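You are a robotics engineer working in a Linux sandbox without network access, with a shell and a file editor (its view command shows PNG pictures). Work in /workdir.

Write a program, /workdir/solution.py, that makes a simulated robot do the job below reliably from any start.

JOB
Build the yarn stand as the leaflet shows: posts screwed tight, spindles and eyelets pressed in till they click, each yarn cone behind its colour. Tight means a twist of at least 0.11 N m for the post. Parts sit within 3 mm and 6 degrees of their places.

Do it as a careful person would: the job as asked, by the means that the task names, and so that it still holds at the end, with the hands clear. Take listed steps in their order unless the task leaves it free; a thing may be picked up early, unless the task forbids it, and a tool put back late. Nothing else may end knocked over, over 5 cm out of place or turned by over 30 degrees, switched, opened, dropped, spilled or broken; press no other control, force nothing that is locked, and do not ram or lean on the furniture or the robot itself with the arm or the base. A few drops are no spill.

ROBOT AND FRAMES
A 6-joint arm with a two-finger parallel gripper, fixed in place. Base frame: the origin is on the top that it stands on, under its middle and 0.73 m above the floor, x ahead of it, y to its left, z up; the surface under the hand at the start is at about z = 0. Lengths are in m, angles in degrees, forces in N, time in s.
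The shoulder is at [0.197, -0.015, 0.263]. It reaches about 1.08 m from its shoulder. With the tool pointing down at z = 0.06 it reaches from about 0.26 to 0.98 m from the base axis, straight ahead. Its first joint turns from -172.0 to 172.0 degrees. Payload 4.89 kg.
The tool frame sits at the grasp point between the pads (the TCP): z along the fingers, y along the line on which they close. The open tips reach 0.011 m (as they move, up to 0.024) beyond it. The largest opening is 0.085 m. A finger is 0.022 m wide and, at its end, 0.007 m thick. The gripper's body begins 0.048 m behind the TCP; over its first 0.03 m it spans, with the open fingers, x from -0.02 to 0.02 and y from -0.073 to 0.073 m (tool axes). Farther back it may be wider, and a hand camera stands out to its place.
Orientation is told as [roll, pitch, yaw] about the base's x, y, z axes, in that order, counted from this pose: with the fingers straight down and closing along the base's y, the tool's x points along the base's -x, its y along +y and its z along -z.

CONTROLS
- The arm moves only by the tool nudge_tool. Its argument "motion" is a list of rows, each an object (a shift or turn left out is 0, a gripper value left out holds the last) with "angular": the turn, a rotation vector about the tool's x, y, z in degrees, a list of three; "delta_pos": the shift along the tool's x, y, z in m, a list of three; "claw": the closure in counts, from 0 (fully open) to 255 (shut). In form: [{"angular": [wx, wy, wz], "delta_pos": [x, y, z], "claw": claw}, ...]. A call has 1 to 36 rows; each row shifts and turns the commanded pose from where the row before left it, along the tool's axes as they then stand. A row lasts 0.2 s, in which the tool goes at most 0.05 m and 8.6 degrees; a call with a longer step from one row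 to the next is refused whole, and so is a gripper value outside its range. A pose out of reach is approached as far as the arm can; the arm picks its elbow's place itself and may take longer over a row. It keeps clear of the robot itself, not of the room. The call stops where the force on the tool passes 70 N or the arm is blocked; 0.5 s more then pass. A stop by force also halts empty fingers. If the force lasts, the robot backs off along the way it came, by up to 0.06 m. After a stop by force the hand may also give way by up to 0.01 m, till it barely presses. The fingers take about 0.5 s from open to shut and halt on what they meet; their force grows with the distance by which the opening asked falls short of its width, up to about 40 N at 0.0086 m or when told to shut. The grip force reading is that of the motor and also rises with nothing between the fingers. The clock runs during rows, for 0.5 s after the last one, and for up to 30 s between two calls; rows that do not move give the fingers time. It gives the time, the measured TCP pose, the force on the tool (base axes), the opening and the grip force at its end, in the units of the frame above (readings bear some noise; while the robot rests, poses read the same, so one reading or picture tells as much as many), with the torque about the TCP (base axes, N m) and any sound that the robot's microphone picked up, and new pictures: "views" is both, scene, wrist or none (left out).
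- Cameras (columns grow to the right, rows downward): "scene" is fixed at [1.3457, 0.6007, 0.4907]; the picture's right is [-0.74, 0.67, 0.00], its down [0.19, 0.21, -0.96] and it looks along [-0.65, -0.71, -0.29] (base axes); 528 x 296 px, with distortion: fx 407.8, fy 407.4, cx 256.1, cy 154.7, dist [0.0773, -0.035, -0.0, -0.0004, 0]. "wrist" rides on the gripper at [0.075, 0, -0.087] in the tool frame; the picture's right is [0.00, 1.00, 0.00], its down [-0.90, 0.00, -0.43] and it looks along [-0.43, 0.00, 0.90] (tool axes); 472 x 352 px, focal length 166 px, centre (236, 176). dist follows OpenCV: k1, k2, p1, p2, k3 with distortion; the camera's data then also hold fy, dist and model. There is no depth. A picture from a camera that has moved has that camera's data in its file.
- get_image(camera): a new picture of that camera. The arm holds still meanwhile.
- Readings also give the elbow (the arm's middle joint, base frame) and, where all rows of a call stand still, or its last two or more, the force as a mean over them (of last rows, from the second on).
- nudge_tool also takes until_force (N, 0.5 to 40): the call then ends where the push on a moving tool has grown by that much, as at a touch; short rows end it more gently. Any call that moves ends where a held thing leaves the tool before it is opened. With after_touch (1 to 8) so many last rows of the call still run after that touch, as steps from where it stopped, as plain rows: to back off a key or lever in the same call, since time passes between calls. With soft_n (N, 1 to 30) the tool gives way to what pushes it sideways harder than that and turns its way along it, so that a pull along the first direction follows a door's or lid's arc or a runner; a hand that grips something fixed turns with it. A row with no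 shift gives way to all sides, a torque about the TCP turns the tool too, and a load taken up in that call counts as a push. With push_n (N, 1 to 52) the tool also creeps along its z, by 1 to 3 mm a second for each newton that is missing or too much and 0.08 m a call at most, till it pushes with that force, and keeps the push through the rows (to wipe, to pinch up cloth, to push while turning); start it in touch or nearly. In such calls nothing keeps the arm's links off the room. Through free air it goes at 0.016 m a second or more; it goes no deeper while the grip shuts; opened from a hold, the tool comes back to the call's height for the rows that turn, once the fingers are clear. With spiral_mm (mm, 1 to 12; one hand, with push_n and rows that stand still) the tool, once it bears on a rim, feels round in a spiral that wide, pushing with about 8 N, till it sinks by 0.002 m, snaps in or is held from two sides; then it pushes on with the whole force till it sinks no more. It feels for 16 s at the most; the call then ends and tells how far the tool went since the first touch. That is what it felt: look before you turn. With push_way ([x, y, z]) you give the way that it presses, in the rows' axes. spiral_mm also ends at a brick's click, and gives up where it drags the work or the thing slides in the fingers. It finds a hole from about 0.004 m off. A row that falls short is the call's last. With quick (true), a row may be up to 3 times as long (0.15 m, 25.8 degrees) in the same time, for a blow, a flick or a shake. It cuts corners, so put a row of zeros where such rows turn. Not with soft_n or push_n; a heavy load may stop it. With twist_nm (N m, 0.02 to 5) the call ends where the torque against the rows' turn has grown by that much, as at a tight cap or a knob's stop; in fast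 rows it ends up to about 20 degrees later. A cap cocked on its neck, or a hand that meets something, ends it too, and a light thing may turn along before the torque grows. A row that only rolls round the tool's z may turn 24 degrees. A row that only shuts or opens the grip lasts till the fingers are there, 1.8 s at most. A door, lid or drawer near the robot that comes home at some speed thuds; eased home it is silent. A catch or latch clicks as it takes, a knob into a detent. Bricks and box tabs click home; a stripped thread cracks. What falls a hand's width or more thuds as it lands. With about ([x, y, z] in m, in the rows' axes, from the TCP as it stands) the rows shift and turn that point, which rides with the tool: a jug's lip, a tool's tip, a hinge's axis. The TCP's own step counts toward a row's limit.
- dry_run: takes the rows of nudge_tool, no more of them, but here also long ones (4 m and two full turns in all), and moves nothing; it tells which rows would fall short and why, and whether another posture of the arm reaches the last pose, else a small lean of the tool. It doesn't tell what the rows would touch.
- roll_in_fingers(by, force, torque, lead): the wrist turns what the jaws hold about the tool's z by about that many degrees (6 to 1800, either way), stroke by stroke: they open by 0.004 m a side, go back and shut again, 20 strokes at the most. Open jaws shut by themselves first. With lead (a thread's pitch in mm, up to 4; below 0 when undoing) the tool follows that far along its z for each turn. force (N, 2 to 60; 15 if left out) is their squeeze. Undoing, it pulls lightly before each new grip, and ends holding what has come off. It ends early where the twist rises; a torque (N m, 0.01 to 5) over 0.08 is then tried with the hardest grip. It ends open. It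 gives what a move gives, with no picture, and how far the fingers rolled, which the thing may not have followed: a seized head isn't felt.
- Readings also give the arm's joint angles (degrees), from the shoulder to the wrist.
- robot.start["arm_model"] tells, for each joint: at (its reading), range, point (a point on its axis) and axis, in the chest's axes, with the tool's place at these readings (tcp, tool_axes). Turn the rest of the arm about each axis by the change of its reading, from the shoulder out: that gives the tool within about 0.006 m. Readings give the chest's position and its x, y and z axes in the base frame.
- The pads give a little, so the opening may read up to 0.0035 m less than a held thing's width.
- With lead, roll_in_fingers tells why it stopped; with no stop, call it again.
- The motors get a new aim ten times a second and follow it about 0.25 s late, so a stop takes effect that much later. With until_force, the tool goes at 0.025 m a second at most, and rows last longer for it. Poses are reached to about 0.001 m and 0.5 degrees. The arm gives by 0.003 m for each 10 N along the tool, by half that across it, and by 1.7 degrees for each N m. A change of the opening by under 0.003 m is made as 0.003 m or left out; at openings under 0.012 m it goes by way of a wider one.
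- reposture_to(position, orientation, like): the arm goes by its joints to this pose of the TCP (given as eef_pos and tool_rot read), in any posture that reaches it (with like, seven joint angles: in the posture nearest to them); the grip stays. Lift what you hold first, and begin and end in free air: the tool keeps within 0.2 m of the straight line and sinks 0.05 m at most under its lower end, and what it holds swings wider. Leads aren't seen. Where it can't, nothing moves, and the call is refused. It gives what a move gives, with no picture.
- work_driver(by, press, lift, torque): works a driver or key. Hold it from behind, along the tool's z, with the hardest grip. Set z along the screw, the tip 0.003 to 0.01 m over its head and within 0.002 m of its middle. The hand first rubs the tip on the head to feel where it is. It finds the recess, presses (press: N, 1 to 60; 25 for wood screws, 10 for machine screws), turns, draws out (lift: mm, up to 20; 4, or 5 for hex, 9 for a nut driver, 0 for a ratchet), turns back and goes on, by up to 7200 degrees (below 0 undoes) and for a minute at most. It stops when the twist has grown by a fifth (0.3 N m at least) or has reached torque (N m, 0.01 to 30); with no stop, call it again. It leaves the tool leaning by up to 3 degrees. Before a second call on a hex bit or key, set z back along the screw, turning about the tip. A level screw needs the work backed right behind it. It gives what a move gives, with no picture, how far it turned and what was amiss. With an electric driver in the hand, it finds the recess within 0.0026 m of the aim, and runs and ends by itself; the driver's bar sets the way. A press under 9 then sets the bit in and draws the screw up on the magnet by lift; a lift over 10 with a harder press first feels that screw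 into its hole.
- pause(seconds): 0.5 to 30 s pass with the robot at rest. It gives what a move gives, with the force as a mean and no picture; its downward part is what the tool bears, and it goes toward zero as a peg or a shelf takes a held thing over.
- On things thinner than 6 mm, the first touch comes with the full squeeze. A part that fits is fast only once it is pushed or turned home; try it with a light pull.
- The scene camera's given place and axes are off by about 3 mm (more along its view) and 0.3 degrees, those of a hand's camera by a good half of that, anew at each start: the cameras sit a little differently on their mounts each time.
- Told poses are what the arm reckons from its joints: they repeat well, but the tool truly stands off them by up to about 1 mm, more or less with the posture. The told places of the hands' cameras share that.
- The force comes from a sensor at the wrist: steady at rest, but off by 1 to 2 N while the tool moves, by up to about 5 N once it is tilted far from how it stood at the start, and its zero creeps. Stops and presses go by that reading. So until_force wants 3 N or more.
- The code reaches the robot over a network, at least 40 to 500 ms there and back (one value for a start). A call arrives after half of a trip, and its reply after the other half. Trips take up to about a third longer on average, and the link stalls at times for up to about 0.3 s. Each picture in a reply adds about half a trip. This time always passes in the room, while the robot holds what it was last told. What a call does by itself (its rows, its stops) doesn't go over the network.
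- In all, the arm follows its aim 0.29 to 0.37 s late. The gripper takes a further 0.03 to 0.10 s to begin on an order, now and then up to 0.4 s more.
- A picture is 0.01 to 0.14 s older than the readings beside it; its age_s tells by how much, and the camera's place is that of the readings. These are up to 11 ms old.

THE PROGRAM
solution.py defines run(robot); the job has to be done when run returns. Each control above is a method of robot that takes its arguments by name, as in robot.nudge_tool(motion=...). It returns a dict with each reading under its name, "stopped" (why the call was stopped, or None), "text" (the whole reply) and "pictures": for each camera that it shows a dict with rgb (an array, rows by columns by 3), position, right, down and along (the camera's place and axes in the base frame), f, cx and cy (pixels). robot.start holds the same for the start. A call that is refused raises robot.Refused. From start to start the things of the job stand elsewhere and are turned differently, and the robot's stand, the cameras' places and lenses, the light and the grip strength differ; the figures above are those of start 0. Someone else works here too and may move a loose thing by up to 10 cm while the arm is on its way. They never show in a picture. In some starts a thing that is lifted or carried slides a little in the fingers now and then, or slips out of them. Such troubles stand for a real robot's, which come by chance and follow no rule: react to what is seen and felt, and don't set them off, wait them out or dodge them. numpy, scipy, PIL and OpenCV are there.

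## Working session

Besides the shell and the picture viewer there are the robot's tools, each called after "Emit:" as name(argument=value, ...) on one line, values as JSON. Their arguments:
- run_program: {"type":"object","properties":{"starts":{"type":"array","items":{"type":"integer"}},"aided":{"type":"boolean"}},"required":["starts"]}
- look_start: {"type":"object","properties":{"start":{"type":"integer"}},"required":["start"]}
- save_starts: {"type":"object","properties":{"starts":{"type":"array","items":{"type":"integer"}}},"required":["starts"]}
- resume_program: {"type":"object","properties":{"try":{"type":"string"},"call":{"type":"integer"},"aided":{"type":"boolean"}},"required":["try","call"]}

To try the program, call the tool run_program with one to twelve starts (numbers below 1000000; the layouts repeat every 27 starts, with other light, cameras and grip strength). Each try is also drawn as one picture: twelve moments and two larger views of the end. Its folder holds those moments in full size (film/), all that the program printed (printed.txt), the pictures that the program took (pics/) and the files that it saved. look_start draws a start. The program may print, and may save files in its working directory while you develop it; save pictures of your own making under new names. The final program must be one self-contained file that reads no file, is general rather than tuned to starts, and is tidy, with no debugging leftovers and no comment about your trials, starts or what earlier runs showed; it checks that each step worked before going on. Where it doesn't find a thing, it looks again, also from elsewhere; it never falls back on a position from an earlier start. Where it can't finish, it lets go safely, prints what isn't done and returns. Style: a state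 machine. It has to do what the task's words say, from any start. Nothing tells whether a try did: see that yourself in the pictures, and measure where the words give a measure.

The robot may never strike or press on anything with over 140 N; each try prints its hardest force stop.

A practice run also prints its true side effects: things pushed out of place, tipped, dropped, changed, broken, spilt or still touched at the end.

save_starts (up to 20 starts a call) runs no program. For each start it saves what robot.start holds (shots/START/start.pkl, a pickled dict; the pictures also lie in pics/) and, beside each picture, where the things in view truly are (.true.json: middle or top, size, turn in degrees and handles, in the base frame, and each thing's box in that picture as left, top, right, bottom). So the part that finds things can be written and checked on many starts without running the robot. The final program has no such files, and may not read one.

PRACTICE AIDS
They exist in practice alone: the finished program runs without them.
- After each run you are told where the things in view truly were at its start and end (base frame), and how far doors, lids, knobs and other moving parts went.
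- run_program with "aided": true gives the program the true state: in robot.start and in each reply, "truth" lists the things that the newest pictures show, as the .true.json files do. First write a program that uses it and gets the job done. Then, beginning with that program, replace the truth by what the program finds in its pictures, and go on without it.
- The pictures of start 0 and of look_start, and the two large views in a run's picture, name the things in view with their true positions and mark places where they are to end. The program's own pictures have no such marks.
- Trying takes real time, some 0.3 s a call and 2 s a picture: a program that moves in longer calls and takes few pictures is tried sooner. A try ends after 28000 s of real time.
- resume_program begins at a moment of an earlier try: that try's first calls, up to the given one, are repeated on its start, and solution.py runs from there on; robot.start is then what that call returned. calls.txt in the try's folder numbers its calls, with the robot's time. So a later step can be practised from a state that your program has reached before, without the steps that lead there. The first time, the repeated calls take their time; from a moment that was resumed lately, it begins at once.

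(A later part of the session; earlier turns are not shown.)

```bash
cd /workdir && cat dev/src/g_bench.py dev/src/z_debug.py dev/lib.py dev/show.py dev/sub.py
```

```text
# ---------------------------------------------------------------- what lies where

PLAUSIBLE, CERTAIN = 0.42, 0.55     # agreements
KIT = {POST: 2, SPINDLE: 4, HOLDER: 4, CONE: 4, BAR: 1, EYELET: 4}
OVERVIEWS = [(0.52, -0.15, 0.45), (0.42, -0.42, 0.45), (0.5, 0.2, 0.45), (0.7, -0.2, 0.42)]
# Viewpoints in the base's frame: x, y, z and the hand's yaw.
FIRST_TOUR = [(0.25, 0, 0.24, -90), (0, 0.02, 0.31, -90), (-0.27, -0.12, 0.27, -90), (-0.25, 0.1, 0.25, -70)]
OTHER_TOURS = [
    [(-0.3, -0.05, 0.24, -20), (-0.2, 0.22, 0.26, -120), (0.1, 0.25, 0.28, -90), (0.3, 0.1, 0.24, -30)],
    [(0.25, -0.08, 0.26, 0), (0, -0.05, 0.3, -130), (-0.4, -0.15, 0.26, -140), (-0.1, 0.4, 0.32, -90)],
]


@dataclass(eq=False)
class Thing:
    shape: object
    pose: Pose                  # relative to the base once it is built in
    colour: str = ''
    built_in: bool = False


class Bench:
    """The base and the parts, as the pictures show them."""

    def __init__(self, arm):
        self.arm, self.base, self.things = arm, None, []
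        self.labels = []
        self.fixed = ROBOT_PLATE

    def pose_of(self, thing):
        return self.base @ thing.pose if thing.built_in else thing.pose

    def loose(self, shape):
        return [t for t in self.things if t.shape is shape and not t.built_in]

    def others(self, *but):
        return [(t.shape, self.pose_of(t)) for t in self.things if t not in but]

    def obstacles(self, *but):
        solids = self.others(*but) + ([(BASE, self.base)] if self.base else [])
        return np.concatenate([self.fixed] + [pose(shape.skin) for shape, pose in solids])

    def travel(self, goal, load, opening=None, but=()):
        """Goes up, across and down to the goal. Tells whether it got there."""
        poses, last = [], self.arm.aim
        for waypoint in plan_route(last, goal, load, self.obstacles(*but)):
            if np.abs(last.step_to(waypoint)).max() > 1e-4:
                poses += between(last, waypoint) + [waypoint]
            last = waypoint
        arrived = self.arm.follow(poses[:-1] or [goal], opening)
        self.arm.ease_aim()
        return arrived

    def look_from(self, tool):
        """A picture from about that pose; the hand is empty."""
        roll = posture(tool)[1]
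        tool = tool @ Pose(R=turn(Z, np.clip(roll, -150, 150) - roll))
        self.travel(within_reach(tool), Load(FULL_OPENING), FULL_OPENING)
        return self.arm.look()

    def tour(self, viewpoints):
        heading = np.degrees(np.arctan2(self.base.R[1, 0], self.base.R[0, 0]))
        return [self.look_from(pointing(self.base(v[:3]), heading + v[3])) for v in viewpoints]

    def spot_base(self, view):
        """Searches a view for the base. Tells whether it is there."""
        others = [(t.shape, t.pose) for t in self.things if not t.built_in]
        found = [fit([view], BASE, pose, (0.01, 0.01, 0, 0, 0, 3), others)
                 for pose in find_boards([view], BASE, BASE_TOP, view.tool.p, 0.7)]
        pose, quality = max(found, key=lambda f: f[1], default=(None, 0))
        note(self.arm, 'spot base', view, BASE, pose, quality)  # DBG
        if quality > 0.48:
            self.base = pose
        return quality > 0.48

    def refit_base(self, view):
        """Follows small moves of the base. Tells whether it is about where it was."""
        pose, quality = fit([view], BASE, self.base, (0.003, 0.003, 0, 0, 0, 1), self.others())
        note(self.arm, 'base', view, BASE, pose, quality, self.base)  # DBG
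        if quality > PLAUSIBLE:
            self.base = pose
        return quality > PLAUSIBLE

    def refit_built_in(self, thing, view):
        """Measures how a part that is built in sits within its play."""
        pose, quality = fit([view], thing.shape, self.pose_of(thing), (0.001, 0.001, 0.0003, 0.2, 0.1, 0.3),
                            self.others(thing))
        note(self.arm, 'built in', view, thing.shape, pose, quality, self.pose_of(thing))  # DBG
        if quality > PLAUSIBLE:
            thing.pose = self.base.inverse() @ pose

    def survey(self):
        """Finds the base and the parts, and calibrates the camera. Tells whether the base is found."""
        for position in OVERVIEWS:
            self.arm.move(self.arm.aim.shifted(max(0.38 - self.arm.aim.p[2], 0) * Z))
            overview = self.look_from(pointing(position, 0))
            if self.spot_base(overview):
                break
        else:
            return False
        self.fixed = np.concatenate([ROBOT_PLATE, self.base(LEAFLET_ZONE)])
        views = [overview] + self.tour(FIRST_TOUR)
        self.base, quality = calibrate(self.arm.camera, views, self.base)
        if quality < CERTAIN:
            return False
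        for shape in KIT:
            self.search(shape, views)
        middle = pointing(self.base((-0.02, 0.02, 0.115)), 0)
        for roll in (120, 0, -120):
            tool = middle @ Pose(R=turn(Z, roll - posture(middle)[1]))
            while Load(FULL_OPENING).clearance(tool, self.obstacles()) < 0.03:
                tool = tool.shifted(0.03 * Z)
            views.append(self.look_from(tool))
        self.base, quality = calibrate(self.arm.camera, views, self.base)
        self.labels = [yarn_colour(views, self.base(joined(rectangle(
            (u - 0.026, LABEL_OFFSET - 0.008), (u + 0.026, LABEL_OFFSET + 0.008), 0, 0.004))[0]))
            for u in CONE_PLACES]
        print('survey', self.base.p, '%.2f' % quality, self.labels, Pose().step_to(self.arm.camera.error) * 1000)  # DBG
        return quality > CERTAIN

    def candidates(self, shape, views, centre, half):
        """Loose parts of this shape that the views show, the likeliest first."""
        if shape is BAR:
            found = [fit_resting(views, BAR, pose, self.others(*self.loose(BAR)))
                     for pose in find_boards(views, BAR, 0.018, centre, half, self.base)]
            found.sort(key=lambda f: -f[1])
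        else:
            found = find_standing(views, shape, centre, half)
        print('   found', shape.name, ' '.join('%.2f(%.3f %.3f)' % (q, *p.p[:2]) for p, q in found[:KIT[shape] + 1]))  # DBG
        return [Thing(shape, pose, self.colour(shape, pose, views)) for pose, quality in found
                if quality > PLAUSIBLE and BASE.distance(self.base.local(pose.p) * [1, 1, 0]) > 0.004]

    @staticmethod
    def colour(shape, pose, views):
        return yarn_colour(views, pose(circle(0.077 * Z, 0.0145, 12)[0])) if shape is CONE else ''

    def search(self, shape, views):
        """Forgets the loose parts of this shape and finds them afresh."""
        found = self.candidates(shape, views, self.base.p, 0.7)
        self.things = [t for t in self.things if t not in self.loose(shape)]
        self.things += found[:KIT[shape] - sum(t.shape is shape for t in self.things)]

    def refit(self, thing, view):
        """Measures a loose part in a close view. Tells whether it is about where it was."""
        pose, quality = fit_resting([view], thing.shape, thing.pose, self.others(thing))
        note(self.arm, 'refit', view, thing.shape, pose, quality, thing.pose)  # DBG
        seen = quality > (CERTAIN if thing.shape is BAR else PLAUSIBLE)
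        if seen:
            thing.pose = pose
        return seen

    def search_near(self, thing, view):
        """Looks for a part round the place where it was. Tells whether it shows there."""
        for found in self.candidates(thing.shape, [view], thing.pose.p, 0.3 if thing.shape is BAR else 0.14):
            if found.colour == thing.colour and all(np.linalg.norm(found.pose.p - t.pose.p) > 0.012
                                                    for t in self.loose(thing.shape) if t is not thing):
                thing.pose = found.pose
                return True
        return False
# DBG
# DBG
np.set_printoptions(precision=2, suppress=True, linewidth=200)  # DBG
NOTES = []  # DBG
def note(arm, label, view, shape, pose, quality, prior=None):  # DBG
    if pose is None: return print('  ', label, 'nothing')  # DBG
    d = (prior or pose).step_to(pose) * [1000, 1000, 1000, 57.3, 57.3, 57.3]  # DBG
    true = [np.array(t['centre']) for t in view.truth or [] if t['name'] == shape.name]  # DBG
    mid = pose(Z * shape.height / 2 * (1 if isinstance(shape, Round) else -1))  # DBG
    err = min(((mid - t) * 1000 for t in true), key=np.linalg.norm, default='')  # DBG
    print(f'   #{view.number} {label} {shape.name} q {quality:.2f}', d, 'err' * len(true[:1]), err)  # DBG
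    NOTES.append((view.number, label, shape.name, pose.p, pose.R, quality, view.opening, Pose().step_to(arm.camera.error), (prior or pose).p, (prior or pose).R, view.truth))  # DBG
def save_notes(job):  # DBG
    pickle.dump({'notes': NOTES, 'gains': job.arm.camera.gains}, open('notes.pkl', 'wb'))  # DBG
def debug_steps(steps):  # DBG
    return steps  # DBG
def debug_overtighten(job):  # DBG
    pass  # DBG
def debug_skip(job):  # DBG
    if job.step.attempts < ATTEMPTS: return False  # DBG
    bad = job.steps.pop(0)  # DBG
    print('   SKIPPED', bad)  # DBG
    gone = {POST: (BAR, EYELET), BAR: (EYELET,)}.get(bad.shape, ())  # DBG
    same = {SPINDLE: (HOLDER, CONE), HOLDER: (CONE,)}.get(bad.shape, ())  # DBG
    job.steps = [s for s in job.steps if s.shape not in gone and not (s.shape in same and s.place == bad.place)]  # DBG
    return True  # DBG
import builtins  # DBG
def print(*a, **k):  # DBG
    with open('log.txt', 'a') as f: builtins.print(*a, **k, file=f)  # DBG
    if str(a[0] if a else '').startswith(('The yarn', 'Stopped', '   SKIP')): builtins.print(*a)  # DBG
import sys,pickle,time,glob
sys.path.insert(0,'/workdir/dev')
import build
open('/tmp/sol.py','w').write(build.source())
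sys.path.insert(0,'/tmp')
from sol import *
from builtins import print
import builtins, sol; sol.print=lambda *a,**k: builtins.print(*a,**k) if VERBOSE else None
VERBOSE=False
from geo import grid as tile
def ld(f): return pickle.load(open(f,'rb'))
def mkview(f,cam):
    d=ld(f); return View(d['pic'],d['op'],cam)
def draw(view,items,size=440,label='',crop=True,others=()):
    ms=[EdgeMatch(view,s,p,others,1.5) for s,p in items]
    px=np.concatenate([view.project(p(m.points)) for m,(s,p) in zip(ms,items)]+[np.zeros((0,2))])
    if crop and len(px): lo=px.min(0)-6;hi=px.max(0)+6
    else: lo=np.zeros(2);hi=view.size*1.0
    s=size/max(hi-lo);c=(lo+hi)/2
    M=np.array([[s,0,size/2-s*c[0]],[0,s,size/2-s*c[1]]])
    im=cv2.warpAffine(np.clip(view.rgb*(0.6+0.4*view.free[...,None])+np.array([0,0,60])*(1-view.free[...,None]),0,255)[:,:,::-1].astype(np.uint8),M,(size,size),flags=cv2.INTER_CUBIC)
    good=np.concatenate([(m.weights>0.5)&(abs(m.offsets)<0.8) for m in ms]+[np.zeros(0,bool)])
    for u,g in zip(px,good): cv2.circle(im,tuple(np.round((u-c)*s+size/2).astype(int)),1,(255,255,0) if g else (255,0,255),-1)
    cv2.putText(im,label,(3,14),0,0.5,(0,255,255),1)
    return im
np.set_printoptions(precision=4,suppress=True,linewidth=170)
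cals=ld('/workdir/dev/cals.pkl')
def calcam(s):
    cam=Camera(); cam.gains=cals[s][0]; cam.error=Pose().stepped(cals[s][1]); return cam,Pose(cals[s][2],cals[s][3])
SH={'post':POST,'cone spindle':SPINDLE,'cone holder':HOLDER,'yarn cone':CONE,'eyelet':EYELET}
def truths(s):
    kit=ld(f'/workdir/runs/013_start{s}/kit.pkl'); out={k:[] for k in SH.values()}
    for t in kit['truth']:
        if t['name'] in SH and t['name']!='eyelet': out[SH[t['name']]].append(np.array(t['centre']))
    out[EYELET]=[kit['o']+turn(Z,kit['yaw'])@[u,0.117,0.0195] for u in (.23,.27,.31,.35)]
    return out
# usage: show.py run number[:label] ...   draws noted fits
from lib import *
import json
SHN={s.name:s for s in (POST,SPINDLE,HOLDER,CONE,EYELET,BAR,BASE)}
def runview(run,n,notes=None):
    notes=notes or ld(run+'/notes.pkl')
    f=sorted(glob.glob(run+'/pics/*_wrist.json'))[n]; j=json.load(open(f))
    j['rgb']=cv2.imread(f.replace('.json','.png'))[:,:,::-1]
    ns=[x for x in notes['notes'] if x[0]==n]
    cam=Camera(); cam.gains=notes['gains']; cam.error=Pose().stepped((ns or notes['notes'][-1:])[0][7])
    v=View(j,ns[0][6] if ns else FULL_OPENING,cam); v.number=n; v.truth=ns[0][10] if ns else None
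    return v,ns
if __name__=='__main__':
    ims=[]
    for a in sys.argv[1:]:
        if a.startswith('runs'): run=a; continue
        n,_,lab=a.partition(':'); v,ns=runview(run,int(n))
        items=[(SHN[x[2]],Pose(x[3],x[4])) for x in ns if x[1].startswith(lab.replace('full','')) ]
        ims.append(draw(v,items,size=400,label=f'{run[5:]} {a}',crop=lab!='full' and bool(items)))
    cv2.imwrite('dev/v.png',tile(ims,4))
def sub(p,*pairs):
    p='/workdir/dev/src/'+p; s=open(p).read()
    for a,b in pairs:
        assert a in s,(p,a); s=s.replace(a,b)
    open(p,'w').write(s)
def cut(p,a,b,new):
    p='/workdir/dev/src/'+p; s=open(p).read()
    i=s.index(a); j=s.index(b,i) if b else len(s)
    open(p,'w').write(s[:i]+new+s[j:])
```

```bash
cd /workdir && cat dev/src/h_job.py
```

```text
# ---------------------------------------------------------------- the job

ATTEMPTS = 5                # for each step
TIGHT = 0.16                # N m; safely over the 0.11 that a post needs
HARDEST_PRESS = 52
# Where to try for a hole, from its measured middle.
PROBES = [np.zeros(3)] * 2 + [turn(Z, a) @ (r * X) for r, start in ((0.0011, 0), (0.0022, 30))
                              for a in start + np.array([0, 180, 60, 240, 120, 300])]


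class State(Enum):
    SURVEY = auto()
    NEXT_STEP = auto()
    FIND = auto()
    TAKE = auto()
    CARRY = auto()
    INSERT = auto()
    SCREW = auto()
    PRESS = auto()
    LOWER = auto()
    CHECK = auto()
    RETRY = auto()
    FINISH = auto()
    DONE = auto()


class Trouble(Exception):
    """A step went wrong, and has to be begun again."""


@dataclass(eq=False)
class Step:
    shape: object
    place: float                # along the base
    colour: str = ''
    attempts: int = 0

    def __str__(self):
        where = f'{self.place * 1000:+.0f} mm from the middle of the base'
        return f'{self.colour} {self.shape.name} at {where}'.strip()

    @property
    def seat(self):
        return Pose((self.place, 0, HANDLING[self.shape].seat))


class Job:
    def __init__(self, robot):
        self.arm = Arm(robot)
        self.bench = Bench(self.arm)
        self.steps = None           # what is left to do
        self.thing = None           # the part that the first of them is about
        self.grasp = None           # how it is taken
        self.grip = None            # its pose in the tool's frame while it is held
        self.held_opening = 0
        self.spin = Pose()          # its turn about its own axis at its seat
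        self.trouble = ''

    def run(self):
        state = State.SURVEY
        while state is not State.DONE:
            print(f'{self.arm.time:6.1f} {state.name}', self.step if state is State.FIND else '')  # DBG
            try:
                state = getattr(self, state.name.lower())()
            except Trouble as trouble:
                print('   TROUBLE', trouble)  # DBG
                self.trouble = str(trouble)
                state = State.RETRY
            save_notes(self)  # DBG

    @property
    def step(self):
        return self.steps[0]

    @property
    def how(self):
        return HANDLING[self.step.shape]

    # -------------------------------------------------- finding and taking a part

    def survey(self):
        if not any(self.bench.survey() and len(set(self.bench.labels)) == 4 for _ in range(3)):
            self.trouble = 'the base and its colour labels were not found'
            return State.FINISH
        self.steps = [Step(POST, u) for u in POST_PLACES]
        self.steps += [Step(shape, u) for shape in (SPINDLE, HOLDER) for u in CONE_PLACES]
        self.steps += [Step(CONE, u, colour) for u, colour in zip(CONE_PLACES, self.bench.labels)]
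        self.steps += [Step(BAR, 0)] + [Step(EYELET, u) for u in CONE_PLACES]
        self.steps = debug_steps(self.steps)  # DBG
        return State.NEXT_STEP

    def next_step(self):
        return State.FIND if self.steps else State.FINISH

    def find(self):
        """Picks a part for this step and measures it from close above."""
        bench, shape = self.bench, self.step.shape
        for tour in [None, FIRST_TOUR] + OTHER_TOURS:
            if tour:
                bench.search(shape, bench.tour(tour))
            fitting = [t for t in bench.loose(shape) if t.colour == self.step.colour]
            for thing in sorted(fitting, key=lambda t: np.linalg.norm(t.pose.p - bench.base.p)):
                if self.close_in(thing):
                    self.thing = thing
                    return State.TAKE
                bench.things.remove(thing)
        self.step.attempts = ATTEMPTS
        raise Trouble(f'no {self.step.colour or "loose"} {shape.name} was found')

    def choose_grasp(self, thing):
        grasps = plan_grasps(thing, self.bench.obstacles(thing), self.arm.roll)
        for grasp in grasps[:12]:
            if self.arm.can_follow([grasp.pose.shifted(0.04 * grasp.part.axis), grasp.pose]):
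                print('   grasp value %.4f tilt %.0f op %.3f roll %.0f span %.3f' % (grasp.value, angle(grasp.pose.axis, -Z), grasp.opening, *posture(grasp.pose)[1:]))  # DBG
                return grasp
        raise Trouble(f'the {thing.shape.name} is out of reach')

    def hover(self, thing, gap):
        """The pose on the way into the grasp with the fingertips that far over the part."""
        top = thing.shape.skin[:, 2].max()
        return self.grasp.pose.shifted((top - self.how.tips + gap) * self.grasp.part.axis)

    def close_in(self, thing):
        """Brings the open hand over a part, following it if it has moved. Tells whether it is there."""
        arm, bench = self.arm, self.bench
        gap = 0.2 if thing.shape is BAR else 0.025
        for _ in range(6):
            self.grasp = self.choose_grasp(thing)
            goal = within_reach(self.hover(thing, gap))
            if not bench.travel(goal, Load(self.grasp.opening), self.grasp.opening):
                raise Trouble('the arm was stopped on its way')
            view, before = arm.look(), thing.pose
            if not bench.refit(thing, view):
                if not bench.search_near(thing, view):
                    view = bench.look_from(pointing(thing.pose.p + 0.2 * Z, yaw_of(goal)))
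                    if not bench.search_near(thing, view):
                        return False
            elif gap < 0.1 and np.linalg.norm(thing.pose.p - before.p) < 0.006 \
                    and angle(thing.pose.axis, before.axis) < 8:
                self.follow_part(thing)
                return True
            else:
                gap = 0.025
        return False

    def follow_part(self, thing):
        """Keeps the grasp as it is, at the part's newly measured pose."""
        old = self.grasp.part
        self.grasp.part = min((thing.pose @ spin for spin in spins(thing.shape)),
                              key=lambda pose: angle(pose.R[:, 0], old.R[:, 0]))
        thing.pose = self.grasp.part

    def take(self):
        arm, bench, thing, how = self.arm, self.bench, self.thing, self.how
        arm.move(self.hover(thing, 0.008))
        if arm.feel(self.grasp.pose.p - arm.aim.p, 7):
            if np.linalg.norm(arm.pose.p - self.grasp.pose.p) > (0.006 if how.shallow else 0.003):
                bench.fixed = np.concatenate([bench.fixed, arm.pose(fingertips(arm.opening))])
                raise Trouble('the fingers met something on their way down')
            arm.move(arm.aim.shifted(0.001 * self.grasp.part.axis))
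        for _ in range(2):
            if not bench.refit(thing, arm.look()):
                raise Trouble(f'the {thing.shape.name} is no longer between the fingers')
            self.follow_part(thing)
            miss = self.grasp.part.local(arm.pose.p) - self.grasp.tool.p
            print('   grasp miss', miss * 1000)  # DBG
            if np.hypot(*miss[:2]) < 0.0012:
                break
            arm.move(arm.aim.shifted(-self.grasp.part.R @ (miss * [1, 1, 0])))
        arm.grip(how.squeeze)
        arm.rest()
        print('   gripped %.4f %.1f' % (arm.opening, arm.squeeze), arm.force, arm.torque)  # DBG
        if abs(arm.opening - how.width) > 0.0042:
            raise Trouble(f'the fingers did not close on the {thing.shape.name}')
        self.grip, self.held_opening = centred(arm.pose.inverse() @ thing.pose, how.tips), arm.opening
        arm.move(arm.aim.shifted(0.025 * unit(self.grasp.part.axis + Z)), stride=0.009)
        self.require_hold()
        return State.CARRY

    # -------------------------------------------------- bringing it to its place

    def require_hold(self):
        if self.arm.opening < self.held_opening - 0.0035:
            self.grip = None
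            raise Trouble(f'the {self.thing.shape.name} slipped out of the fingers')

    def look_while_holding(self):
        """Measures the part in the fingers and the place that it goes to, in one picture."""
        self.require_hold()
        view, thing = self.arm.look(), self.thing
        pose, quality = fit_in_hand(view, thing.shape, self.grip, self.how.tips)
        note(self.arm, 'hand', view, thing.shape, pose, quality, view.tool @ self.grip)  # DBG
        if quality > 0.3:
            self.grip = view.tool.inverse() @ pose
        thing.pose = view.tool @ self.grip
        if not (self.bench.refit_base(view) or self.bench.spot_base(view)):
            raise Trouble('the base is no longer where it was')
        if thing.shape is EYELET:
            self.bench.refit_built_in(next(t for t in self.bench.things if t.shape is BAR), view)

    def seat(self):
        """Where the part of this step belongs."""
        if self.step.shape is EYELET:
            bar = self.bench.pose_of(next(t for t in self.bench.things if t.shape is BAR))
            holes = [bar((u, 0, -0.010)) for u in CONE_PLACES]
            seat = self.bench.base @ self.step.seat
            return Pose(min(holes, key=lambda hole: np.linalg.norm(hole - seat.p)), seat.R)
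        return self.bench.base @ self.step.seat

    def tool_for(self, height, offset=0):
        """The tool's pose with the held part that high over its seat."""
        return (self.seat() @ self.spin @ self.grip.inverse()).shifted(height * Z + offset)

    def height(self):
        """How high the held part is over its seat."""
        return self.arm.pose(self.grip.p)[2] - self.seat().p[2]

    def carry(self):
        arm, bench, thing = self.arm, self.bench, self.thing
        for _ in range(4):
            beside = [t for t in bench.things if t.built_in and t.shape is not BAR
                      and abs(t.pose.p[0] - self.step.place) < 0.01]
            self.spin = plan_placing(self.seat(), thing.shape, self.grip, self.grasp.opening,
                                     bench.obstacles(thing, *beside), arm.roll)
            goal = self.tool_for(max(self.how.entry + 0.03, 0.1))
            arrived = bench.travel(within_reach(goal), Load(arm.opening, thing.shape, self.grip), but=[thing])
            planned = self.tool_for(0)
            self.look_while_holding()
            if arrived and np.linalg.norm(self.tool_for(0).p - planned.p) < 0.006:
                return State.INSERT
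        raise Trouble(f'the {thing.shape.name} could not be brought to its place')

    def line_up(self, offset):
        """Comes down to just over the rim, steering the part's foot by the measured pose."""
        arm, entry = self.arm, self.how.entry
        trim = np.zeros(3)
        for gap in (0.008, 0.0055, 0.0035):
            arm.move(self.tool_for(entry + gap, offset + trim), stride=0.01)
            miss = (self.seat().p + offset - arm.pose(self.grip.p)) * [1, 1, 0]
            print('   line up', miss[:2] * 1000, end='')  # DBG
            trim += np.clip(0.8 * miss, -0.001, 0.001)
        print()  # DBG

    def insert(self):
        """Sets the part into its hole or onto its pin, trying round about if it lands on the rim."""
        arm, how = self.arm, self.how
        arm.sounds.clear()
        for offset in PROBES:
            for _ in range(3):
                arm.move(self.tool_for(how.entry + 0.012), stride=0.02)
                before = self.tool_for(0)
                self.look_while_holding()
                if np.linalg.norm(self.tool_for(0).p - before.p) < 0.003:
                    break
            self.line_up(offset)
            for force in (4, 7):
                if self.height() > how.inside:
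                    arm.feel(-(self.height() - how.inside + 0.007) * Z, force, stride=0.0015)
                    self.require_hold()
                    print('   probe', offset[:2] * 1000, 'height %.1f' % (self.height() * 1000), 'miss', (self.seat().p - arm.pose(self.grip.p))[:2] * 1000, arm.force)  # DBG
            if self.height() < how.inside:
                return {POST: State.SCREW, SPINDLE: State.PRESS, EYELET: State.PRESS}.get(
                    self.step.shape, State.LOWER)
            arm.move(arm.aim.shifted(0.006 * Z), stride=0.003)
        raise Trouble(f'the {self.thing.shape.name} does not go in')

    # -------------------------------------------------- fastening it

    def turn_post(self, degrees, rate, **options):
        """Turns the held post clockwise about its own axis, by rate degrees a row."""
        arm, count = self.arm, int(degrees / rate) + 1
        axis = Pose(arm.aim(self.grip.p) if rate < 8.6 else arm.aim.p)
        about = -Z if rate < 8.6 else arm.aim.axis
        poses = [axis @ Pose(R=turn(about, degrees * i / count)) @ axis.inverse() @ arm.aim
                 for i in range(1, count + 1)]
        before = arm.roll
        if arm.follow(poses, **options) and 'push_n' in options:
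            arm.aim = arm.aim.shifted((arm.pose.p[2] - arm.aim.p[2] - GIVE * options['push_n']) * Z)
        print('   turned %.0f' % (arm.roll - before), 'z %.1f' % (self.height() * 1000), arm.force, arm.torque, (arm.stopped or '')[:40])  # DBG
        return arm.roll - before

    def regrip_post(self, foot):
        """Opens, turns the hand back as far as it goes, and takes the post again."""
        arm, how = self.arm, self.how
        arm.grip(how.width + 0.012)
        self.grip = Pose((0, 0, how.tips + tip_reach(how.width)), DOWN)
        centre = pointing(foot + self.grip.p[2] * Z, yaw_of(arm.aim))
        poses = between(arm.aim, centre)
        back = ROLL_LIMIT - 3 + posture(centre)[1]
        count = int(back / 23) + 1
        poses += [centre @ Pose(R=turn(Z, -back * i / count)) for i in range(1, count + 1)]
        arm.follow(poses)
        arm.grip(how.squeeze)
        arm.rest()
        self.require_hold()

    def screw(self):
        """Turns the post in, fast at first and slowly towards the end, till it resists enough."""
        arm, seat = self.arm, self.seat()
        foot = arm.pose(self.grip.p)
        foot[2] = seat.p[2] + 0.0037
        turned = 0
        while turned < 2400:
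            if ROLL_LIMIT - arm.roll < 60:
                self.regrip_post(foot - min(turned / 360 * 0.001, 0.0037) * Z)
            room = ROLL_LIMIT - 3 - arm.roll
            rate = 8 if turned == 0 else 22 if turned + 60 < 1280 else 6
            turned += self.turn_post(min(room, 35 * rate, 1280 - turned if rate == 22 else room), rate,
                                     push_n=4, twist_nm=0.1 if rate < 7 else 0.14)
            self.require_hold()
            if arm.stopped and self.tighten(foot - min(turned / 360 * 0.001, 0.0037) * Z):
                print('   total turn %.0f' % turned)  # DBG
                debug_overtighten(self)  # DBG
                return State.CHECK
        raise Trouble('the post does not get tight')

    def tighten(self, foot):
        """Turns on in small steps, reading the twist at rest. Tells whether the post is tight."""
        arm, twists = self.arm, []
        if ROLL_LIMIT - arm.roll < 45:
            self.regrip_post(foot)
        for _ in range(20):
            self.turn_post(2, 2.5)
            twists.append(arm.torque[2])
            if len(twists) >= 3 and (np.median(twists[-3:]) > TIGHT or min(twists[-2:]) > 1.3 * TIGHT):
                return True
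            if len(twists) >= 6 and max(twists[-3:]) < 0.06:
                break
        return False

    def push_home(self):
        """Pushes down harder and harder till something clicks, then eases off. Tells whether it did."""
        arm = self.arm
        start, rest = arm.aim, arm.force[2]
        for depth in np.arange(0.004, 0.028, 0.0025):
            if arm.sounds or arm.force[2] - rest > HARDEST_PRESS - 6:
                break
            arm.move(start.shifted(-depth * Z), stride=0.002)
            print('   press %.1f' % (depth * 1000), 'z %.1f' % ((arm.pose.p[2] - start.p[2]) * 1000), arm.force, arm.sounds)  # DBG
        arm.move(arm.aim.shifted(max(arm.force[2] - rest - 2, 0) * GIVE * Z), stride=0.004)
        return bool(arm.sounds)

    def press(self):
        """Presses the part in till it clicks: first as it is held, then with the shut fingertips."""
        arm, thing = self.arm, self.thing
        if self.push_home():
            return State.CHECK
        self.let_go()
        top = self.seat()((0, 0, thing.shape.height))
        arm.grip(0)
        arm.move(Pose(top + 0.015 * Z - tip_reach(0) * arm.aim.axis, arm.aim.R))
        arm.feel(-0.02 * Z, 5, stride=0.002)
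        clicked = self.push_home()
        arm.move(arm.aim.shifted(0.03 * Z))
        if not clicked:
            self.step.attempts = ATTEMPTS
            raise Trouble(f'the {thing.shape.name} did not click')
        return State.CHECK

    def lower(self):
        """Slides the part down its spindle or tenons till it sits."""
        arm = self.arm
        for force in (6, 9, 12, 12):
            if self.height() > 0.012:
                arm.feel(-(self.height() - 0.004) * Z, force)
            if self.height() <= 0.012:
                arm.feel(-(self.height() + 0.003) * Z, force, stride=0.002)
            self.require_hold()
            print('   lowered', 'height %.1f' % (self.height() * 1000), arm.force, arm.torque)  # DBG
            if self.height() < 0.002:
                break
        return State.CHECK

    # -------------------------------------------------- checking, and what to do about trouble

    def let_go(self):
        """Opens the fingers and draws them up, clear of the part."""
        arm, thing = self.arm, self.thing
        thing.pose, self.grip = arm.pose @ self.grip, None
        arm.grip(self.grasp.opening)
        arm.move(arm.aim.shifted((thing.shape.skin[:, 2].max() - self.how.tips + 0.025) * Z), stride=0.015)

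    def check(self):
        """Lets go, and sees whether the part sits where it belongs."""
        bench, thing = self.bench, self.thing
        if self.grip is not None:
            self.let_go()
        view = self.arm.look()
        bench.refit_base(view)
        seat = self.seat() @ self.spin
        pose, quality = fit([view], thing.shape, seat, (0.001, 0.001, 0.003, 1, 1, 0.3), bench.others(thing))
        note(self.arm, 'check', view, thing.shape, pose, quality, seat)  # DBG
        if quality < 0.3 or np.linalg.norm(pose.p - seat.p) > 0.004:
            print('   CHECK FAILED')  # DBG
        thing.pose, thing.built_in = bench.base.inverse() @ seat, True
        self.steps.pop(0)
        return State.NEXT_STEP

    def put_back(self):
        """Sets the held part down where it was taken from."""
        arm, thing = self.arm, self.thing
        tool = self.grasp.part @ self.grip.inverse()
        arm.move(arm.aim.shifted(max(self.how.entry + 0.012 - self.height(), 0) * Z), stride=0.01)
        self.bench.travel(tool.shifted(0.025 * Z), Load(arm.opening, thing.shape, self.grip), but=[thing])
        arm.feel(-0.028 * Z, 5, stride=0.002)
        self.let_go()

    def retry(self):
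        arm = self.arm
        if self.grip is not None:
            self.put_back()
        else:
            arm.grip(self.grasp.opening if self.grasp else FULL_OPENING)
            arm.move(within_reach(arm.aim.shifted(0.07 * Z)), stride=0.02)
        self.step.attempts += 1
        if debug_skip(self): return State.NEXT_STEP  # DBG
        return State.FIND if self.step.attempts < ATTEMPTS else State.FINISH

    def finish(self):
        """Moves the hand clear and tells how far the job got."""
        arm = self.arm
        arm.move(within_reach(arm.aim.shifted(max(0.34 - arm.aim.p[2], 0) * Z)))
        if self.steps == []:
            print('The yarn stand is built.')
        else:
            print(f'Stopped, because {self.trouble}. Not done:')
            for step in self.steps or ['everything']:
                print(f'  {step}')
        return State.DONE


def run(robot):
    Job(robot).run()
```

```bash
cd /workdir && for s in 0 4 9 17 20; do echo "=== $s"; grep -n -E "TROUBLE|^   !|CHECK FAILED|SKIPPED|route margin|dry run" runs/015_start$s/log.txt | grep -v "snap" | cut -c1-190 | head -40; done
```

```text
=== 0
268:   dry run would fall short: row 4, 5 (row 4: the arm would meet the robot's body; short by 0.014 m and 2.0 degrees; no clear posture reaches the last pose from here; it does with the to
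269:   dry run would fall short: row 4, 5 (row 4: the arm would meet the robot's body; short by 0.014 m and 2.0 degrees; no clear posture reaches the last pose from here; it does with the to
270:   dry run would fall short: row 4, 5 (row 4: the arm would meet the robot's body; short by 0.014 m and 2.0 degrees; no clear posture reaches the last pose from here; it does with the to
271:   dry run would fall short: row 4, 5 (row 4: the arm would meet the robot's body; short by 0.014 m and 1.0 degrees; no clear posture reaches the last pose from here; it does with the to
272:   dry run would fall short: row 4, 5 (row 4: the arm would meet the robot's body; short by 0.014 m and 3.0 degrees; no clear posture reaches the last pose from here; it does with the to
273:   dry run would fall short: row 4, 5 (row 4: the arm would meet the robot's body; short by 0.014 m and 1.0 degrees; no clear posture reaches the last pose from here; it does with the to
274:   dry run would fall short: row 4, 5 (row 4: the arm would meet the robot's body; short by 0.014 m and 3.0 degrees; no clear posture reaches the last pose from here; it does with the to
275:   dry run would fall short: row 4, 5 (row 4: the arm would meet the robot's body; short by 0.014 m and 1.0 degrees; no clear posture reaches the last pose from here; it does with the to
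276:   dry run would fall short: row 4, 5 (row 4: the arm would meet the robot's body; short by 0.014 m and 3.0 degrees; no clear posture reaches the last pose from here; it does with the to
277:   dry run would fall short: row 4, 5 (row 4: the arm would meet the robot's body; short by 0.014 m and 0.0 degrees; no clear posture reaches the last pose from here; it does with the to
278:   dry run would fall short: row 4, 5 (row 4: the arm would meet the robot's body; short by 0.014 m and 3.0 degrees; no clear posture reaches the last pose from here; it does with the to
279:   dry run would fall short: row 4, 5 (row 4: the arm would meet the robot's body; short by 0.014 m and 0.0 degrees; no clear posture reaches the last pose from here; it does with the to
280:   TROUBLE the cone holder is out of reach
283:   dry run would fall short: row 4, 5 (row 4: the arm would meet the robot's body; short by 0.015 m and 2.0 degrees; no clear posture reaches the last pose from here; it does with the to
284:   dry run would fall short: row 4, 5 (row 4: the arm would meet the robot's body; short by 0.015 m and 2.0 degrees; no clear posture reaches the last pose from here; it does with the to
285:   dry run would fall short: row 4, 5 (row 4: the arm would meet the robot's body; short by 0.015 m and 2.0 degrees; no clear posture reaches the last pose from here; it does with the to
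286:   dry run would fall short: row 4, 5 (row 4: the arm would meet the robot's body; short by 0.015 m and 1.0 degrees; no clear posture reaches the last pose from here; it does with the to
287:   dry run would fall short: row 4, 5 (row 4: the arm would meet the robot's body; short by 0.015 m and 3.0 degrees; no clear posture reaches the last pose from here; it does with the to
288:   dry run would fall short: row 4, 5 (row 4: the arm would meet the robot's body; short by 0.015 m and 1.0 degrees; no clear posture reaches the last pose from here; it does with the to
289:   dry run would fall short: row 4, 5 (row 4: the arm would meet the robot's body; short by 0.015 m and 3.0 degrees; no clear posture reaches the last pose from here; it does with the to
290:   dry run would fall short: row 4, 5 (row 4: the arm would meet the robot's body; short by 0.015 m and 1.0 degrees; no clear posture reaches the last pose from here; it does with the to
291:   dry run would fall short: row 4, 5 (row 4: the arm would meet the robot's body; short by 0.015 m and 3.0 degrees; no clear posture reaches the last pose from here; it does with the to
292:   dry run would fall short: row 4, 5 (row 4: the arm would meet the robot's body; short by 0.015 m and 0.0 degrees; no clear posture reaches the last pose from here; it does with the to
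293:   dry run would fall short: row 4, 5 (row 4: the arm would meet the robot's body; short by 0.015 m and 3.0 degrees; no clear posture reaches the last pose from here; it does with the to
294:   dry run would fall short: row 4, 5 (row 4: the arm would meet the robot's body; short by 0.015 m and 0.0 degrees; no clear posture reaches the last pose from here; it does with the to
295:   TROUBLE the cone holder is out of reach
298:   dry run would fall short: row 4, 5 (row 4: the arm would meet the robot's body; short by 0.015 m and 2.0 degrees; no clear posture reaches the last pose from here; it does with the to
299:   dry run would fall short: row 4, 5 (row 4: the arm would meet the robot's body; short by 0.015 m and 2.0 degrees; no clear posture reaches the last pose from here; it does with the to
300:   dry run would fall short: row 4, 5 (row 4: the arm would meet the robot's body; short by 0.015 m and 2.0 degrees; no clear posture reaches the last pose from here; it does with the to
301:   dry run would fall short: row 4, 5 (row 4: the arm would meet the robot's body; short by 0.015 m and 1.0 degrees; no clear posture reaches the last pose from here; it does with the to
302:   dry run would fall short: row 4, 5 (row 4: the arm would meet the robot's body; short by 0.015 m and 3.0 degrees; no clear posture reaches the last pose from here; it does with the to
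303:   dry run would fall short: row 4, 5 (row 4: the arm would meet the robot's body; short by 0.015 m and 1.0 degrees; no clear posture reaches the last pose from here; it does with the to
304:   dry run would fall short: row 4, 5 (row 4: the arm would meet the robot's body; short by 0.015 m and 3.0 degrees; no clear posture reaches the last pose from here; it does with the to
305:   dry run would fall short: row 4, 5 (row 4: the arm would meet the robot's body; short by 0.015 m and 1.0 degrees; no clear posture reaches the last pose from here; it does with the to
306:   dry run would fall short: row 4, 5 (row 4: the arm would meet the robot's body; short by 0.015 m and 3.0 degrees; no clear posture reaches the last pose from here; it does with the to
307:   dry run would fall short: row 4, 5 (row 4: the arm would meet the robot's body; short by 0.015 m and 0.0 degrees; no clear posture reaches the last pose from here; it does with the to
308:   dry run would fall short: row 4, 5 (row 4: the arm would meet the robot's body; short by 0.015 m and 3.0 degrees; no clear posture reaches the last pose from here; it does with the to
309:   dry run would fall short: row 4, 5 (row 4: the arm would meet the robot's body; short by 0.015 m and 0.0 degrees; no clear posture reaches the last pose from here; it does with the to
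310:   TROUBLE the cone holder is out of reach
313:   dry run would fall short: row 4, 5 (row 4: the arm would meet the robot's body; short by 0.017 m and 2.0 degrees; no clear posture reaches the last pose from here; it does with the to
=== 4
274:   ! 451.9 None stopped in row 19: the force on the tool passed its limit at 100 N (the readings are from after the stop); the commanded pose is now the measured one
275:   TROUBLE the arm was stopped on its way
279:   route margin -0.014
280:   ! 459.3 None stopped in row 14: the force on the tool passed its limit at 71 N (the readings are from after the stop); the commanded pose is now the measured one
281:   TROUBLE the arm was stopped on its way
285:   route margin -0.014
286:   ! 464.0 None stopped in row 7: the force on the tool passed its limit at 70 N (the readings are from after the stop); the commanded pose is now the measured one
287:   TROUBLE the arm was stopped on its way
291:   route margin -0.014
292:   ! 468.2 None stopped in row 5: the force on the tool passed its limit at 89 N (the readings are from after the stop); the commanded pose is now the measured one
293:   TROUBLE the arm was stopped on its way
297:   route margin -0.014
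298:   ! 472.7 None stopped in row 6: the force on the tool passed its limit at 77 N (the readings are from after the stop); the commanded pose is now the measured one
299:   TROUBLE the arm was stopped on its way
301:   SKIPPED cone holder at -105 mm from the middle of the base
305:   route margin -0.005
497:   TROUBLE the fingers did not close on the eyelet
506:   TROUBLE the fingers did not close on the eyelet
515:   TROUBLE the fingers did not close on the eyelet
524:   TROUBLE the fingers did not close on the eyelet
533:   TROUBLE the fingers did not close on the eyelet
535:   SKIPPED eyelet at -35 mm from the middle of the base
544:   TROUBLE the fingers did not close on the eyelet
553:   TROUBLE the fingers did not close on the eyelet
562:   TROUBLE the fingers did not close on the eyelet
571:   TROUBLE the fingers did not close on the eyelet
580:   TROUBLE the fingers did not close on the eyelet
582:   SKIPPED eyelet at -105 mm from the middle of the base
=== 9
305:   TROUBLE the cone holder is no longer between the fingers
312:   TROUBLE the cone holder is no longer between the fingers
390:   dry run would fall short: row 4, 5, 6 (row 4: the arm would meet the robot's body; short by 0.035 m and 11.0 degrees; another posture of the arm reaches the last pose)
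391:   dry run would fall short: row 3, 4, 5 (row 3: the arm would meet the robot's body; short by 0.115 m and 1.0 degrees; another posture of the arm reaches the last pose)
392:   dry run would fall short: row 4, 5 (row 4: the arm would meet the robot's body; short by 0.143 m and 43.0 degrees; another posture of the arm reaches the last pose)
393:   dry run would fall short: row 3, 4, 5 (row 3: the arm would meet the robot's body; short by 0.118 m and 3.0 degrees; another posture of the arm reaches the last pose)
394:   dry run would fall short: row 3, 4, 5 (row 3: the arm would meet the robot's body; short by 0.112 m and 2.0 degrees; another posture of the arm reaches the last pose)
395:   dry run would fall short: row 3, 4, 5 (row 3: the arm would meet the robot's body; short by 0.079 m and 22.0 degrees; another posture of the arm reaches the last pose)
396:   dry run would fall short: row 3, 4, 5 (row 3: the arm would meet the robot's body; short by 0.118 m and 5.0 degrees; another posture of the arm reaches the last pose)
397:   TROUBLE the cone holder is out of reach
400:   dry run would fall short: row 5, 6 (row 5: the arm would meet the robot's body; short by 0.087 m and 27.0 degrees; another posture of the arm reaches the last pose)
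401:   dry run would fall short: row 3, 4, 5, 6 (row 3: the arm would meet the robot's body; short by 0.009 m and 0.0 degrees; another posture of the arm reaches the last pose)
402:   dry run would fall short: row 5, 6 (row 5: the arm would meet the robot's body; short by 0.084 m and 24.0 degrees; another posture of the arm reaches the last pose)
403:   dry run would fall short: row 3, 4, 5, 6 (row 3: the arm would meet the robot's body; short by 0.009 m and 0.0 degrees; another posture of the arm reaches the last pose)
404:   dry run would fall short: row 3, 4, 5, 6 (row 3: the arm would meet the robot's body; short by 0.008 m and 0.0 degrees; another posture of the arm reaches the last pose)
405:   dry run would fall short: row 5, 6 (row 5: the arm would meet the robot's body; short by 0.083 m and 22.0 degrees; another posture of the arm reaches the last pose)
406:   dry run would fall short: row 3, 4, 5, 6 (row 3: the arm would meet the robot's body; short by 0.006 m and 0.0 degrees; another posture of the arm reaches the last pose)
407:   TROUBLE the cone holder is out of reach
410:   dry run would fall short: row 5, 6 (row 5: the arm would meet the robot's body; short by 0.073 m and 20.0 degrees; another posture of the arm reaches the last pose)
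411:   dry run would fall short: row 4, 5, 6 (row 4: the arm would meet the robot's body; short by 0.106 m and 1.0 degrees; another posture of the arm reaches the last pose)
412:   dry run would fall short: row 5, 6 (row 5: the arm would meet the robot's body; short by 0.072 m and 19.0 degrees; another posture of the arm reaches the last pose)
413:   dry run would fall short: row 4, 5, 6 (row 4: the arm would meet the robot's body; short by 0.101 m and 2.0 degrees; another posture of the arm reaches the last pose)
414:   dry run would fall short: row 4, 5, 6 (row 4: the arm would meet the robot's body; short by 0.107 m and 2.0 degrees; another posture of the arm reaches the last pose)
415:   dry run would fall short: row 5, 6 (row 5: the arm would meet the robot's body; short by 0.071 m and 18.0 degrees; another posture of the arm reaches the last pose)
416:   dry run would fall short: row 4, 5, 6 (row 4: the arm would meet the robot's body; short by 0.095 m and 3.0 degrees; another posture of the arm reaches the last pose)
417:   TROUBLE the cone holder is out of reach
419:   SKIPPED cone holder at -105 mm from the middle of the base
442:   ! 670.9 None stopped in row 1: the force on the tool passed its limit at 70 N (the readings are from after the stop); the commanded pose is now the measured one
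=== 17
240:   route margin -0.003
241:   ! 486.7 None stopped in row 36: the force on the tool passed its limit at 70 N (the readings are from after the stop); the commanded pose is now the measured one
242:   TROUBLE the arm was stopped on its way
246:   route margin -0.003
247:   ! 492.1 None stopped in row 6: the force on the tool passed its limit at 78 N (the readings are from after the stop); the commanded pose is now the measured one
248:   TROUBLE the arm was stopped on its way
252:   route margin -0.003
253:   ! 502.2 None stopped in row 6: the force on the tool passed its limit at 157 N (the readings are from after the stop); the commanded pose is now the measured one
254:   TROUBLE the arm was stopped on its way
258:   route margin -0.003
259:   ! 509.2 None stopped in row 7: the force on the tool passed its limit at 135 N (the readings are from after the stop); the commanded pose is now the measured one
260:   TROUBLE the arm was stopped on its way
264:   route margin -0.003
265:   ! 515.7 None stopped in row 5: the force on the tool passed its limit at 70 N (the readings are from after the stop); the commanded pose is now the measured one
266:   TROUBLE the arm was stopped on its way
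268:   SKIPPED cone holder at -35 mm from the middle of the base
272:   route margin -0.003
273:   ! 521.1 None stopped in row 7: the force on the tool passed its limit at 70 N (the readings are from after the stop); the commanded pose is now the measured one
274:   TROUBLE the arm was stopped on its way
278:   route margin -0.003
279:   ! 526.4 None stopped in row 6: the force on the tool passed its limit at 70 N (the readings are from after the stop); the commanded pose is now the measured one
280:   TROUBLE the arm was stopped on its way
284:   route margin -0.003
285:   ! 532.6 None stopped in row 6: the force on the tool passed its limit at 70 N (the readings are from after the stop); the commanded pose is now the measured one
286:   TROUBLE the arm was stopped on its way
290:   route margin -0.003
291:   ! 538.3 None stopped in row 6: the force on the tool passed its limit at 79 N (the readings are from after the stop); the commanded pose is now the measured one
292:   TROUBLE the arm was stopped on its way
296:   route margin -0.003
297:   ! 544.4 None stopped in row 6: the force on the tool passed its limit at 80 N (the readings are from after the stop); the commanded pose is now the measured one
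298:   TROUBLE the arm was stopped on its way
300:   SKIPPED cone holder at -105 mm from the middle of the base
361:   route margin -0.016
447:   CHECK FAILED
561:   TROUBLE the eyelet does not go in
568:   TROUBLE the eyelet is no longer between the fingers
575:   TROUBLE the eyelet is no longer between the fingers
584:   TROUBLE the eyelet is no longer between the fingers
593:   TROUBLE the fingers did not close on the eyelet
595:   SKIPPED eyelet at +105 mm from the middle of the base
=== 20
267:   ! 441.4 None stopped in row 13: the force on the tool passed its limit at 107 N (the readings are from after the stop); the commanded pose is now the measured one
268:   TROUBLE the arm was stopped on its way
272:   ! 445.4 None stopped in row 3: the force on the tool passed its limit at 90 N (the readings are from after the stop); the commanded pose is now the measured one
273:   TROUBLE the arm was stopped on its way
277:   ! 450.1 None stopped in row 4: the force on the tool passed its limit at 79 N (the readings are from after the stop); the commanded pose is now the measured one
278:   TROUBLE the arm was stopped on its way
282:   ! 455.0 None stopped in row 4: the force on the tool passed its limit at 70 N (the readings are from after the stop); the commanded pose is now the measured one
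283:   TROUBLE the arm was stopped on its way
287:   ! 460.1 None stopped in row 5: the force on the tool passed its limit at 71 N (the readings are from after the stop); the commanded pose is now the measured one
288:   TROUBLE the arm was stopped on its way
290:   SKIPPED cone holder at -105 mm from the middle of the base
299:   ! 480.1 None stopped in row 3: the held thing left the tool; the commanded pose is now the measured one
300:   TROUBLE the yarn cone slipped out of the fingers
335:   ! 524.1 thud stopped in row 5: the held thing left the tool; the commanded pose is now the measured one
336:   TROUBLE the yarn cone slipped out of the fingers
369:   ! 567.6 None stopped in row 3: the held thing left the tool; the commanded pose is now the measured one
370:   TROUBLE the yarn cone slipped out of the fingers
```

```bash
cd /workdir && sed -n 268p runs/015_start0/log.txt; ls runs/015_start4 runs/015_start4/film; sed -n 262,282p runs/015_start4/log.txt | cut -c1-200; echo; sed -n 228,250p runs/015_start17/log.txt | cut -c1-200; echo; sed -n 255,272p runs/015_start20/log.txt | cut -c1-200; grep -E "^ *(4|17|20|0|9)\b" dev/truths.txt | head; head -c 1500 dev/truths.txt
```

```text
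   dry run would fall short: row 4, 5 (row 4: the arm would meet the robot's body; short by 0.014 m and 2.0 degrees; no clear posture reaches the last pose from here; it does with the tool turned by [-4.0, 14.0, 0.0] degrees about the base axes)
runs/015_start4:
calls.txt
film
film.png
log.txt
notes.pkl
pics
printed.txt
solution.py

runs/015_start4/film:
00_0s.png
01_39s.png
02_78s.png
03_102s.png
04_132s.png
05_200s.png
06_251s.png
07_353s.png
08_436s.png
09_540s.png
10_738s.png
11_788s.png
   #52 hand cone holder q 0.78 [-0.08  0.04  0.16 -0.04 -0.04  0.  ] err [-0.44  0.49  0.7 ]
   #52 base base q 0.89 [ 0.15 -0.03  0.   -0.    0.    0.  ]  
   line up [-0.26 -0.29]   line up [-0.23  0.69]   line up [-0.33 -0.31]
   probe [0. 0.] height 62.5 miss [ 0.47 -0.01] [ 0.6 -0.6  0.1]
 439.6 LOWER 
   lowered height 1.2 [ 0.7 -1.1  1. ] [ 0.17  0.1  -0.01]
 444.4 CHECK 
   #53 base base q 0.81 [-0.    0.35 -0.   -0.   -0.    0.07]  
   #53 check cone holder q 0.79 [-0.2  -0.    0.65  0.17 -0.26 -0.  ] err [ 0.09 -0.23  0.45]
 447.1 NEXT_STEP 
 447.1 FIND cone holder at -105 mm from the middle of the base
   grasp value 0.0186 tilt 14 op 0.043 roll -52 span 0.281
   ! 451.9 None stopped in row 19: the force on the tool passed its limit at 100 N (the readings are from after the stop); the commanded pose is now the measured one
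   TROUBLE the arm was stopped on its way
 451.9 RETRY 
 455.7 FIND cone holder at -105 mm from the middle of the base
   grasp value 0.0158 tilt 7 op 0.043 roll -110 span 0.340
   route margin -0.014
   ! 459.3 None stopped in row 14: the force on the tool passed its limit at 71 N (the readings are from after the stop); the commanded pose is now the measured one
   TROUBLE the arm was stopped on its way
 459.3 RETRY 

   #47 hand cone holder q 0.71 [-0.22 -0.01  0.2  -0.07 -0.02  0.  ] err [ 0.32 -0.03 -0.12]
   #47 base base q 0.89 [-0.1  -0.22 -0.    0.    0.    0.01]  
   line up [0.16 0.1 ]   line up [ 0.26 -0.2 ]   line up [-0.74  0.  ]
   probe [0. 0.] height 63.3 miss [-0.34  0.  ] [0.7 0.7 0.2]
 469.1 LOWER 
   lowered height 1.3 [-0.3  0.4  0.4] [-0.06  0.    0.05]
 474.2 CHECK 
   #48 base base q 0.88 [-0.57  0.2  -0.    0.    0.   -0.02]  
   #48 check cone holder q 0.85 [ 0.08  0.52  0.13 -0.11 -0.2   0.  ] err [-0.59 -0.09 -0.03]
 477.4 NEXT_STEP 
 477.4 FIND cone holder at -35 mm from the middle of the base
   grasp value 0.0184 tilt 0 op 0.043 roll -132 span 0.480
   route margin -0.003
   ! 486.7 None stopped in row 36: the force on the tool passed its limit at 70 N (the readings are from after the stop); the commanded pose is now the measured one
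   TROUBLE the arm was stopped on its way
 486.7 RETRY 
 489.8 FIND cone holder at -35 mm from the middle of the base
   grasp value 0.0221 tilt 0 op 0.043 roll -132 span 0.480
   route margin -0.003
   ! 492.1 None stopped in row 6: the force on the tool passed its limit at 78 N (the readings are from after the stop); the commanded pose is now the measured one
   TROUBLE the arm was stopped on its way
 492.1 RETRY 
 499.8 FIND cone holder at -35 mm from the middle of the base

   #52 hand cone holder q 0.65 [-0.09 -0.05  0.2   0.01 -0.08 -0.  ] err [-0.39 -1.21 -0.51]
   #52 base base q 0.90 [-0.21 -0.23 -0.    0.    0.   -0.01]  
   line up [ 0.75 -0.3 ]   line up [0.35 0.2 ]   line up [0.25 0.1 ]
   probe [0. 0.] height 62.4 miss [0.05 0.1 ] [0.3 0.  0.9]
 430.4 LOWER 
   lowered height 0.3 [-0.3 -0.4  1.4] [ 0.05 -0.04  0.04]
 435.2 CHECK 
   #53 base base q 0.86 [-0.11  0.09 -0.   -0.   -0.    0.02]  
   #53 check cone holder q 0.82 [-0.24 -0.33  0.06  0.24 -0.04  0.  ] err [-0.94 -1.23 -0.16]
 437.9 NEXT_STEP 
 437.9 FIND cone holder at -105 mm from the middle of the base
   grasp value 0.0233 tilt 0 op 0.043 roll -53 span 0.543
   ! 441.4 None stopped in row 13: the force on the tool passed its limit at 107 N (the readings are from after the stop); the commanded pose is now the measured one
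   TROUBLE the arm was stopped on its way
 441.4 RETRY 
 444.1 FIND cone holder at -105 mm from the middle of the base
   grasp value 0.0239 tilt 0 op 0.043 roll -53 span 0.543
   ! 445.4 None stopped in row 3: the force on the tool passed its limit at 90 N (the readings are from after the stop); the commanded pose is now the measured one
== 0 [0.1272, -0.6298, 0.3244] [-0.1, 0.0, -0.1] [1.3457 0.6007 0.4907] 165.6 [0.06, 0.0, 0.0] [-0.0001, 0.0001, 0.2628]
    cone holder [([0.254, -0.407, 0.027], -146.0, 0), ([0.058, -0.396, 0.019], 51.0, 0), ([0.259, -0.544, 0.019], 170.0, 0), ([0.176, -0.277, 0.027], 94.0, 0)] [0.044, 0.044, 0.038]
    cone spindle [([0.295, -0.222, 0.057], -180.0, 0), ([0.295, -0.292, 0.057], -180.0, 0), ([0.235, -0.222, 0.057], -180.0, 0), ([0.235, -0.292, 0.057], -180.0, 0)] [0.012, 0.012, 0.094]
    eyelet [([0.885, -0.21, 0.02], -180.0, 0)] [0.022, 0.022, 0.019]
    guide bar [([0.535, -0.207, 0.015], -180.0, 0)] [0.37, 0.03, 0.014]
    post [([0.69, -0.437, 0.095], -180.0, 0), ([0.62, -0.437, 0.095], -180.0, 0)] [0.02, 0.02, 0.167]
    yarn cone [([0.865, -0.392, 0.051], -180.0, 0), ([0.78, -0.292, 0.051], -180.0, 0), ([0.78, -0.392, 0.051], -180.0, 0), ([0.865, -0.292, 0.051], -180.0, 0)] [0.054, 0.051, 0.085]
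== 1 [0.5432, 0.191, 0.2899] [0.0, 0.0, 0.0] [1.4414 0.1134 0.5303] 165.6 [0.06, 0.0, 0.0] [0.0001, -0.0001, 0.2628]
    cone holder [([0.398, -0.115, 0.027], 112.0, 0), ([0.227, -0.378, 0.019], -134.0, 0), ([0.312, -0.532, 0.019], 88.0, 0), ([0.33, -0.328, 0.027], -109.0, 0)] [0.044, 0.044, 0.038]
    cone spindle [([0.395, -0.172, 0.057], -180.0, 0), ([0.395, -0.242, 0.057], -180.0, 0), ([0.335, -0.172, 0.057], -180.0, 0), ([0.335, -0.242, 0.057], -180.0, 0)] [0.012, 0.012, 0.094]
    eyelet [([0.985, -0.16, 0.02], -180.0, 0)] [0.022, 0.022, 0.019]
    guide bar [([0.635, -0
```

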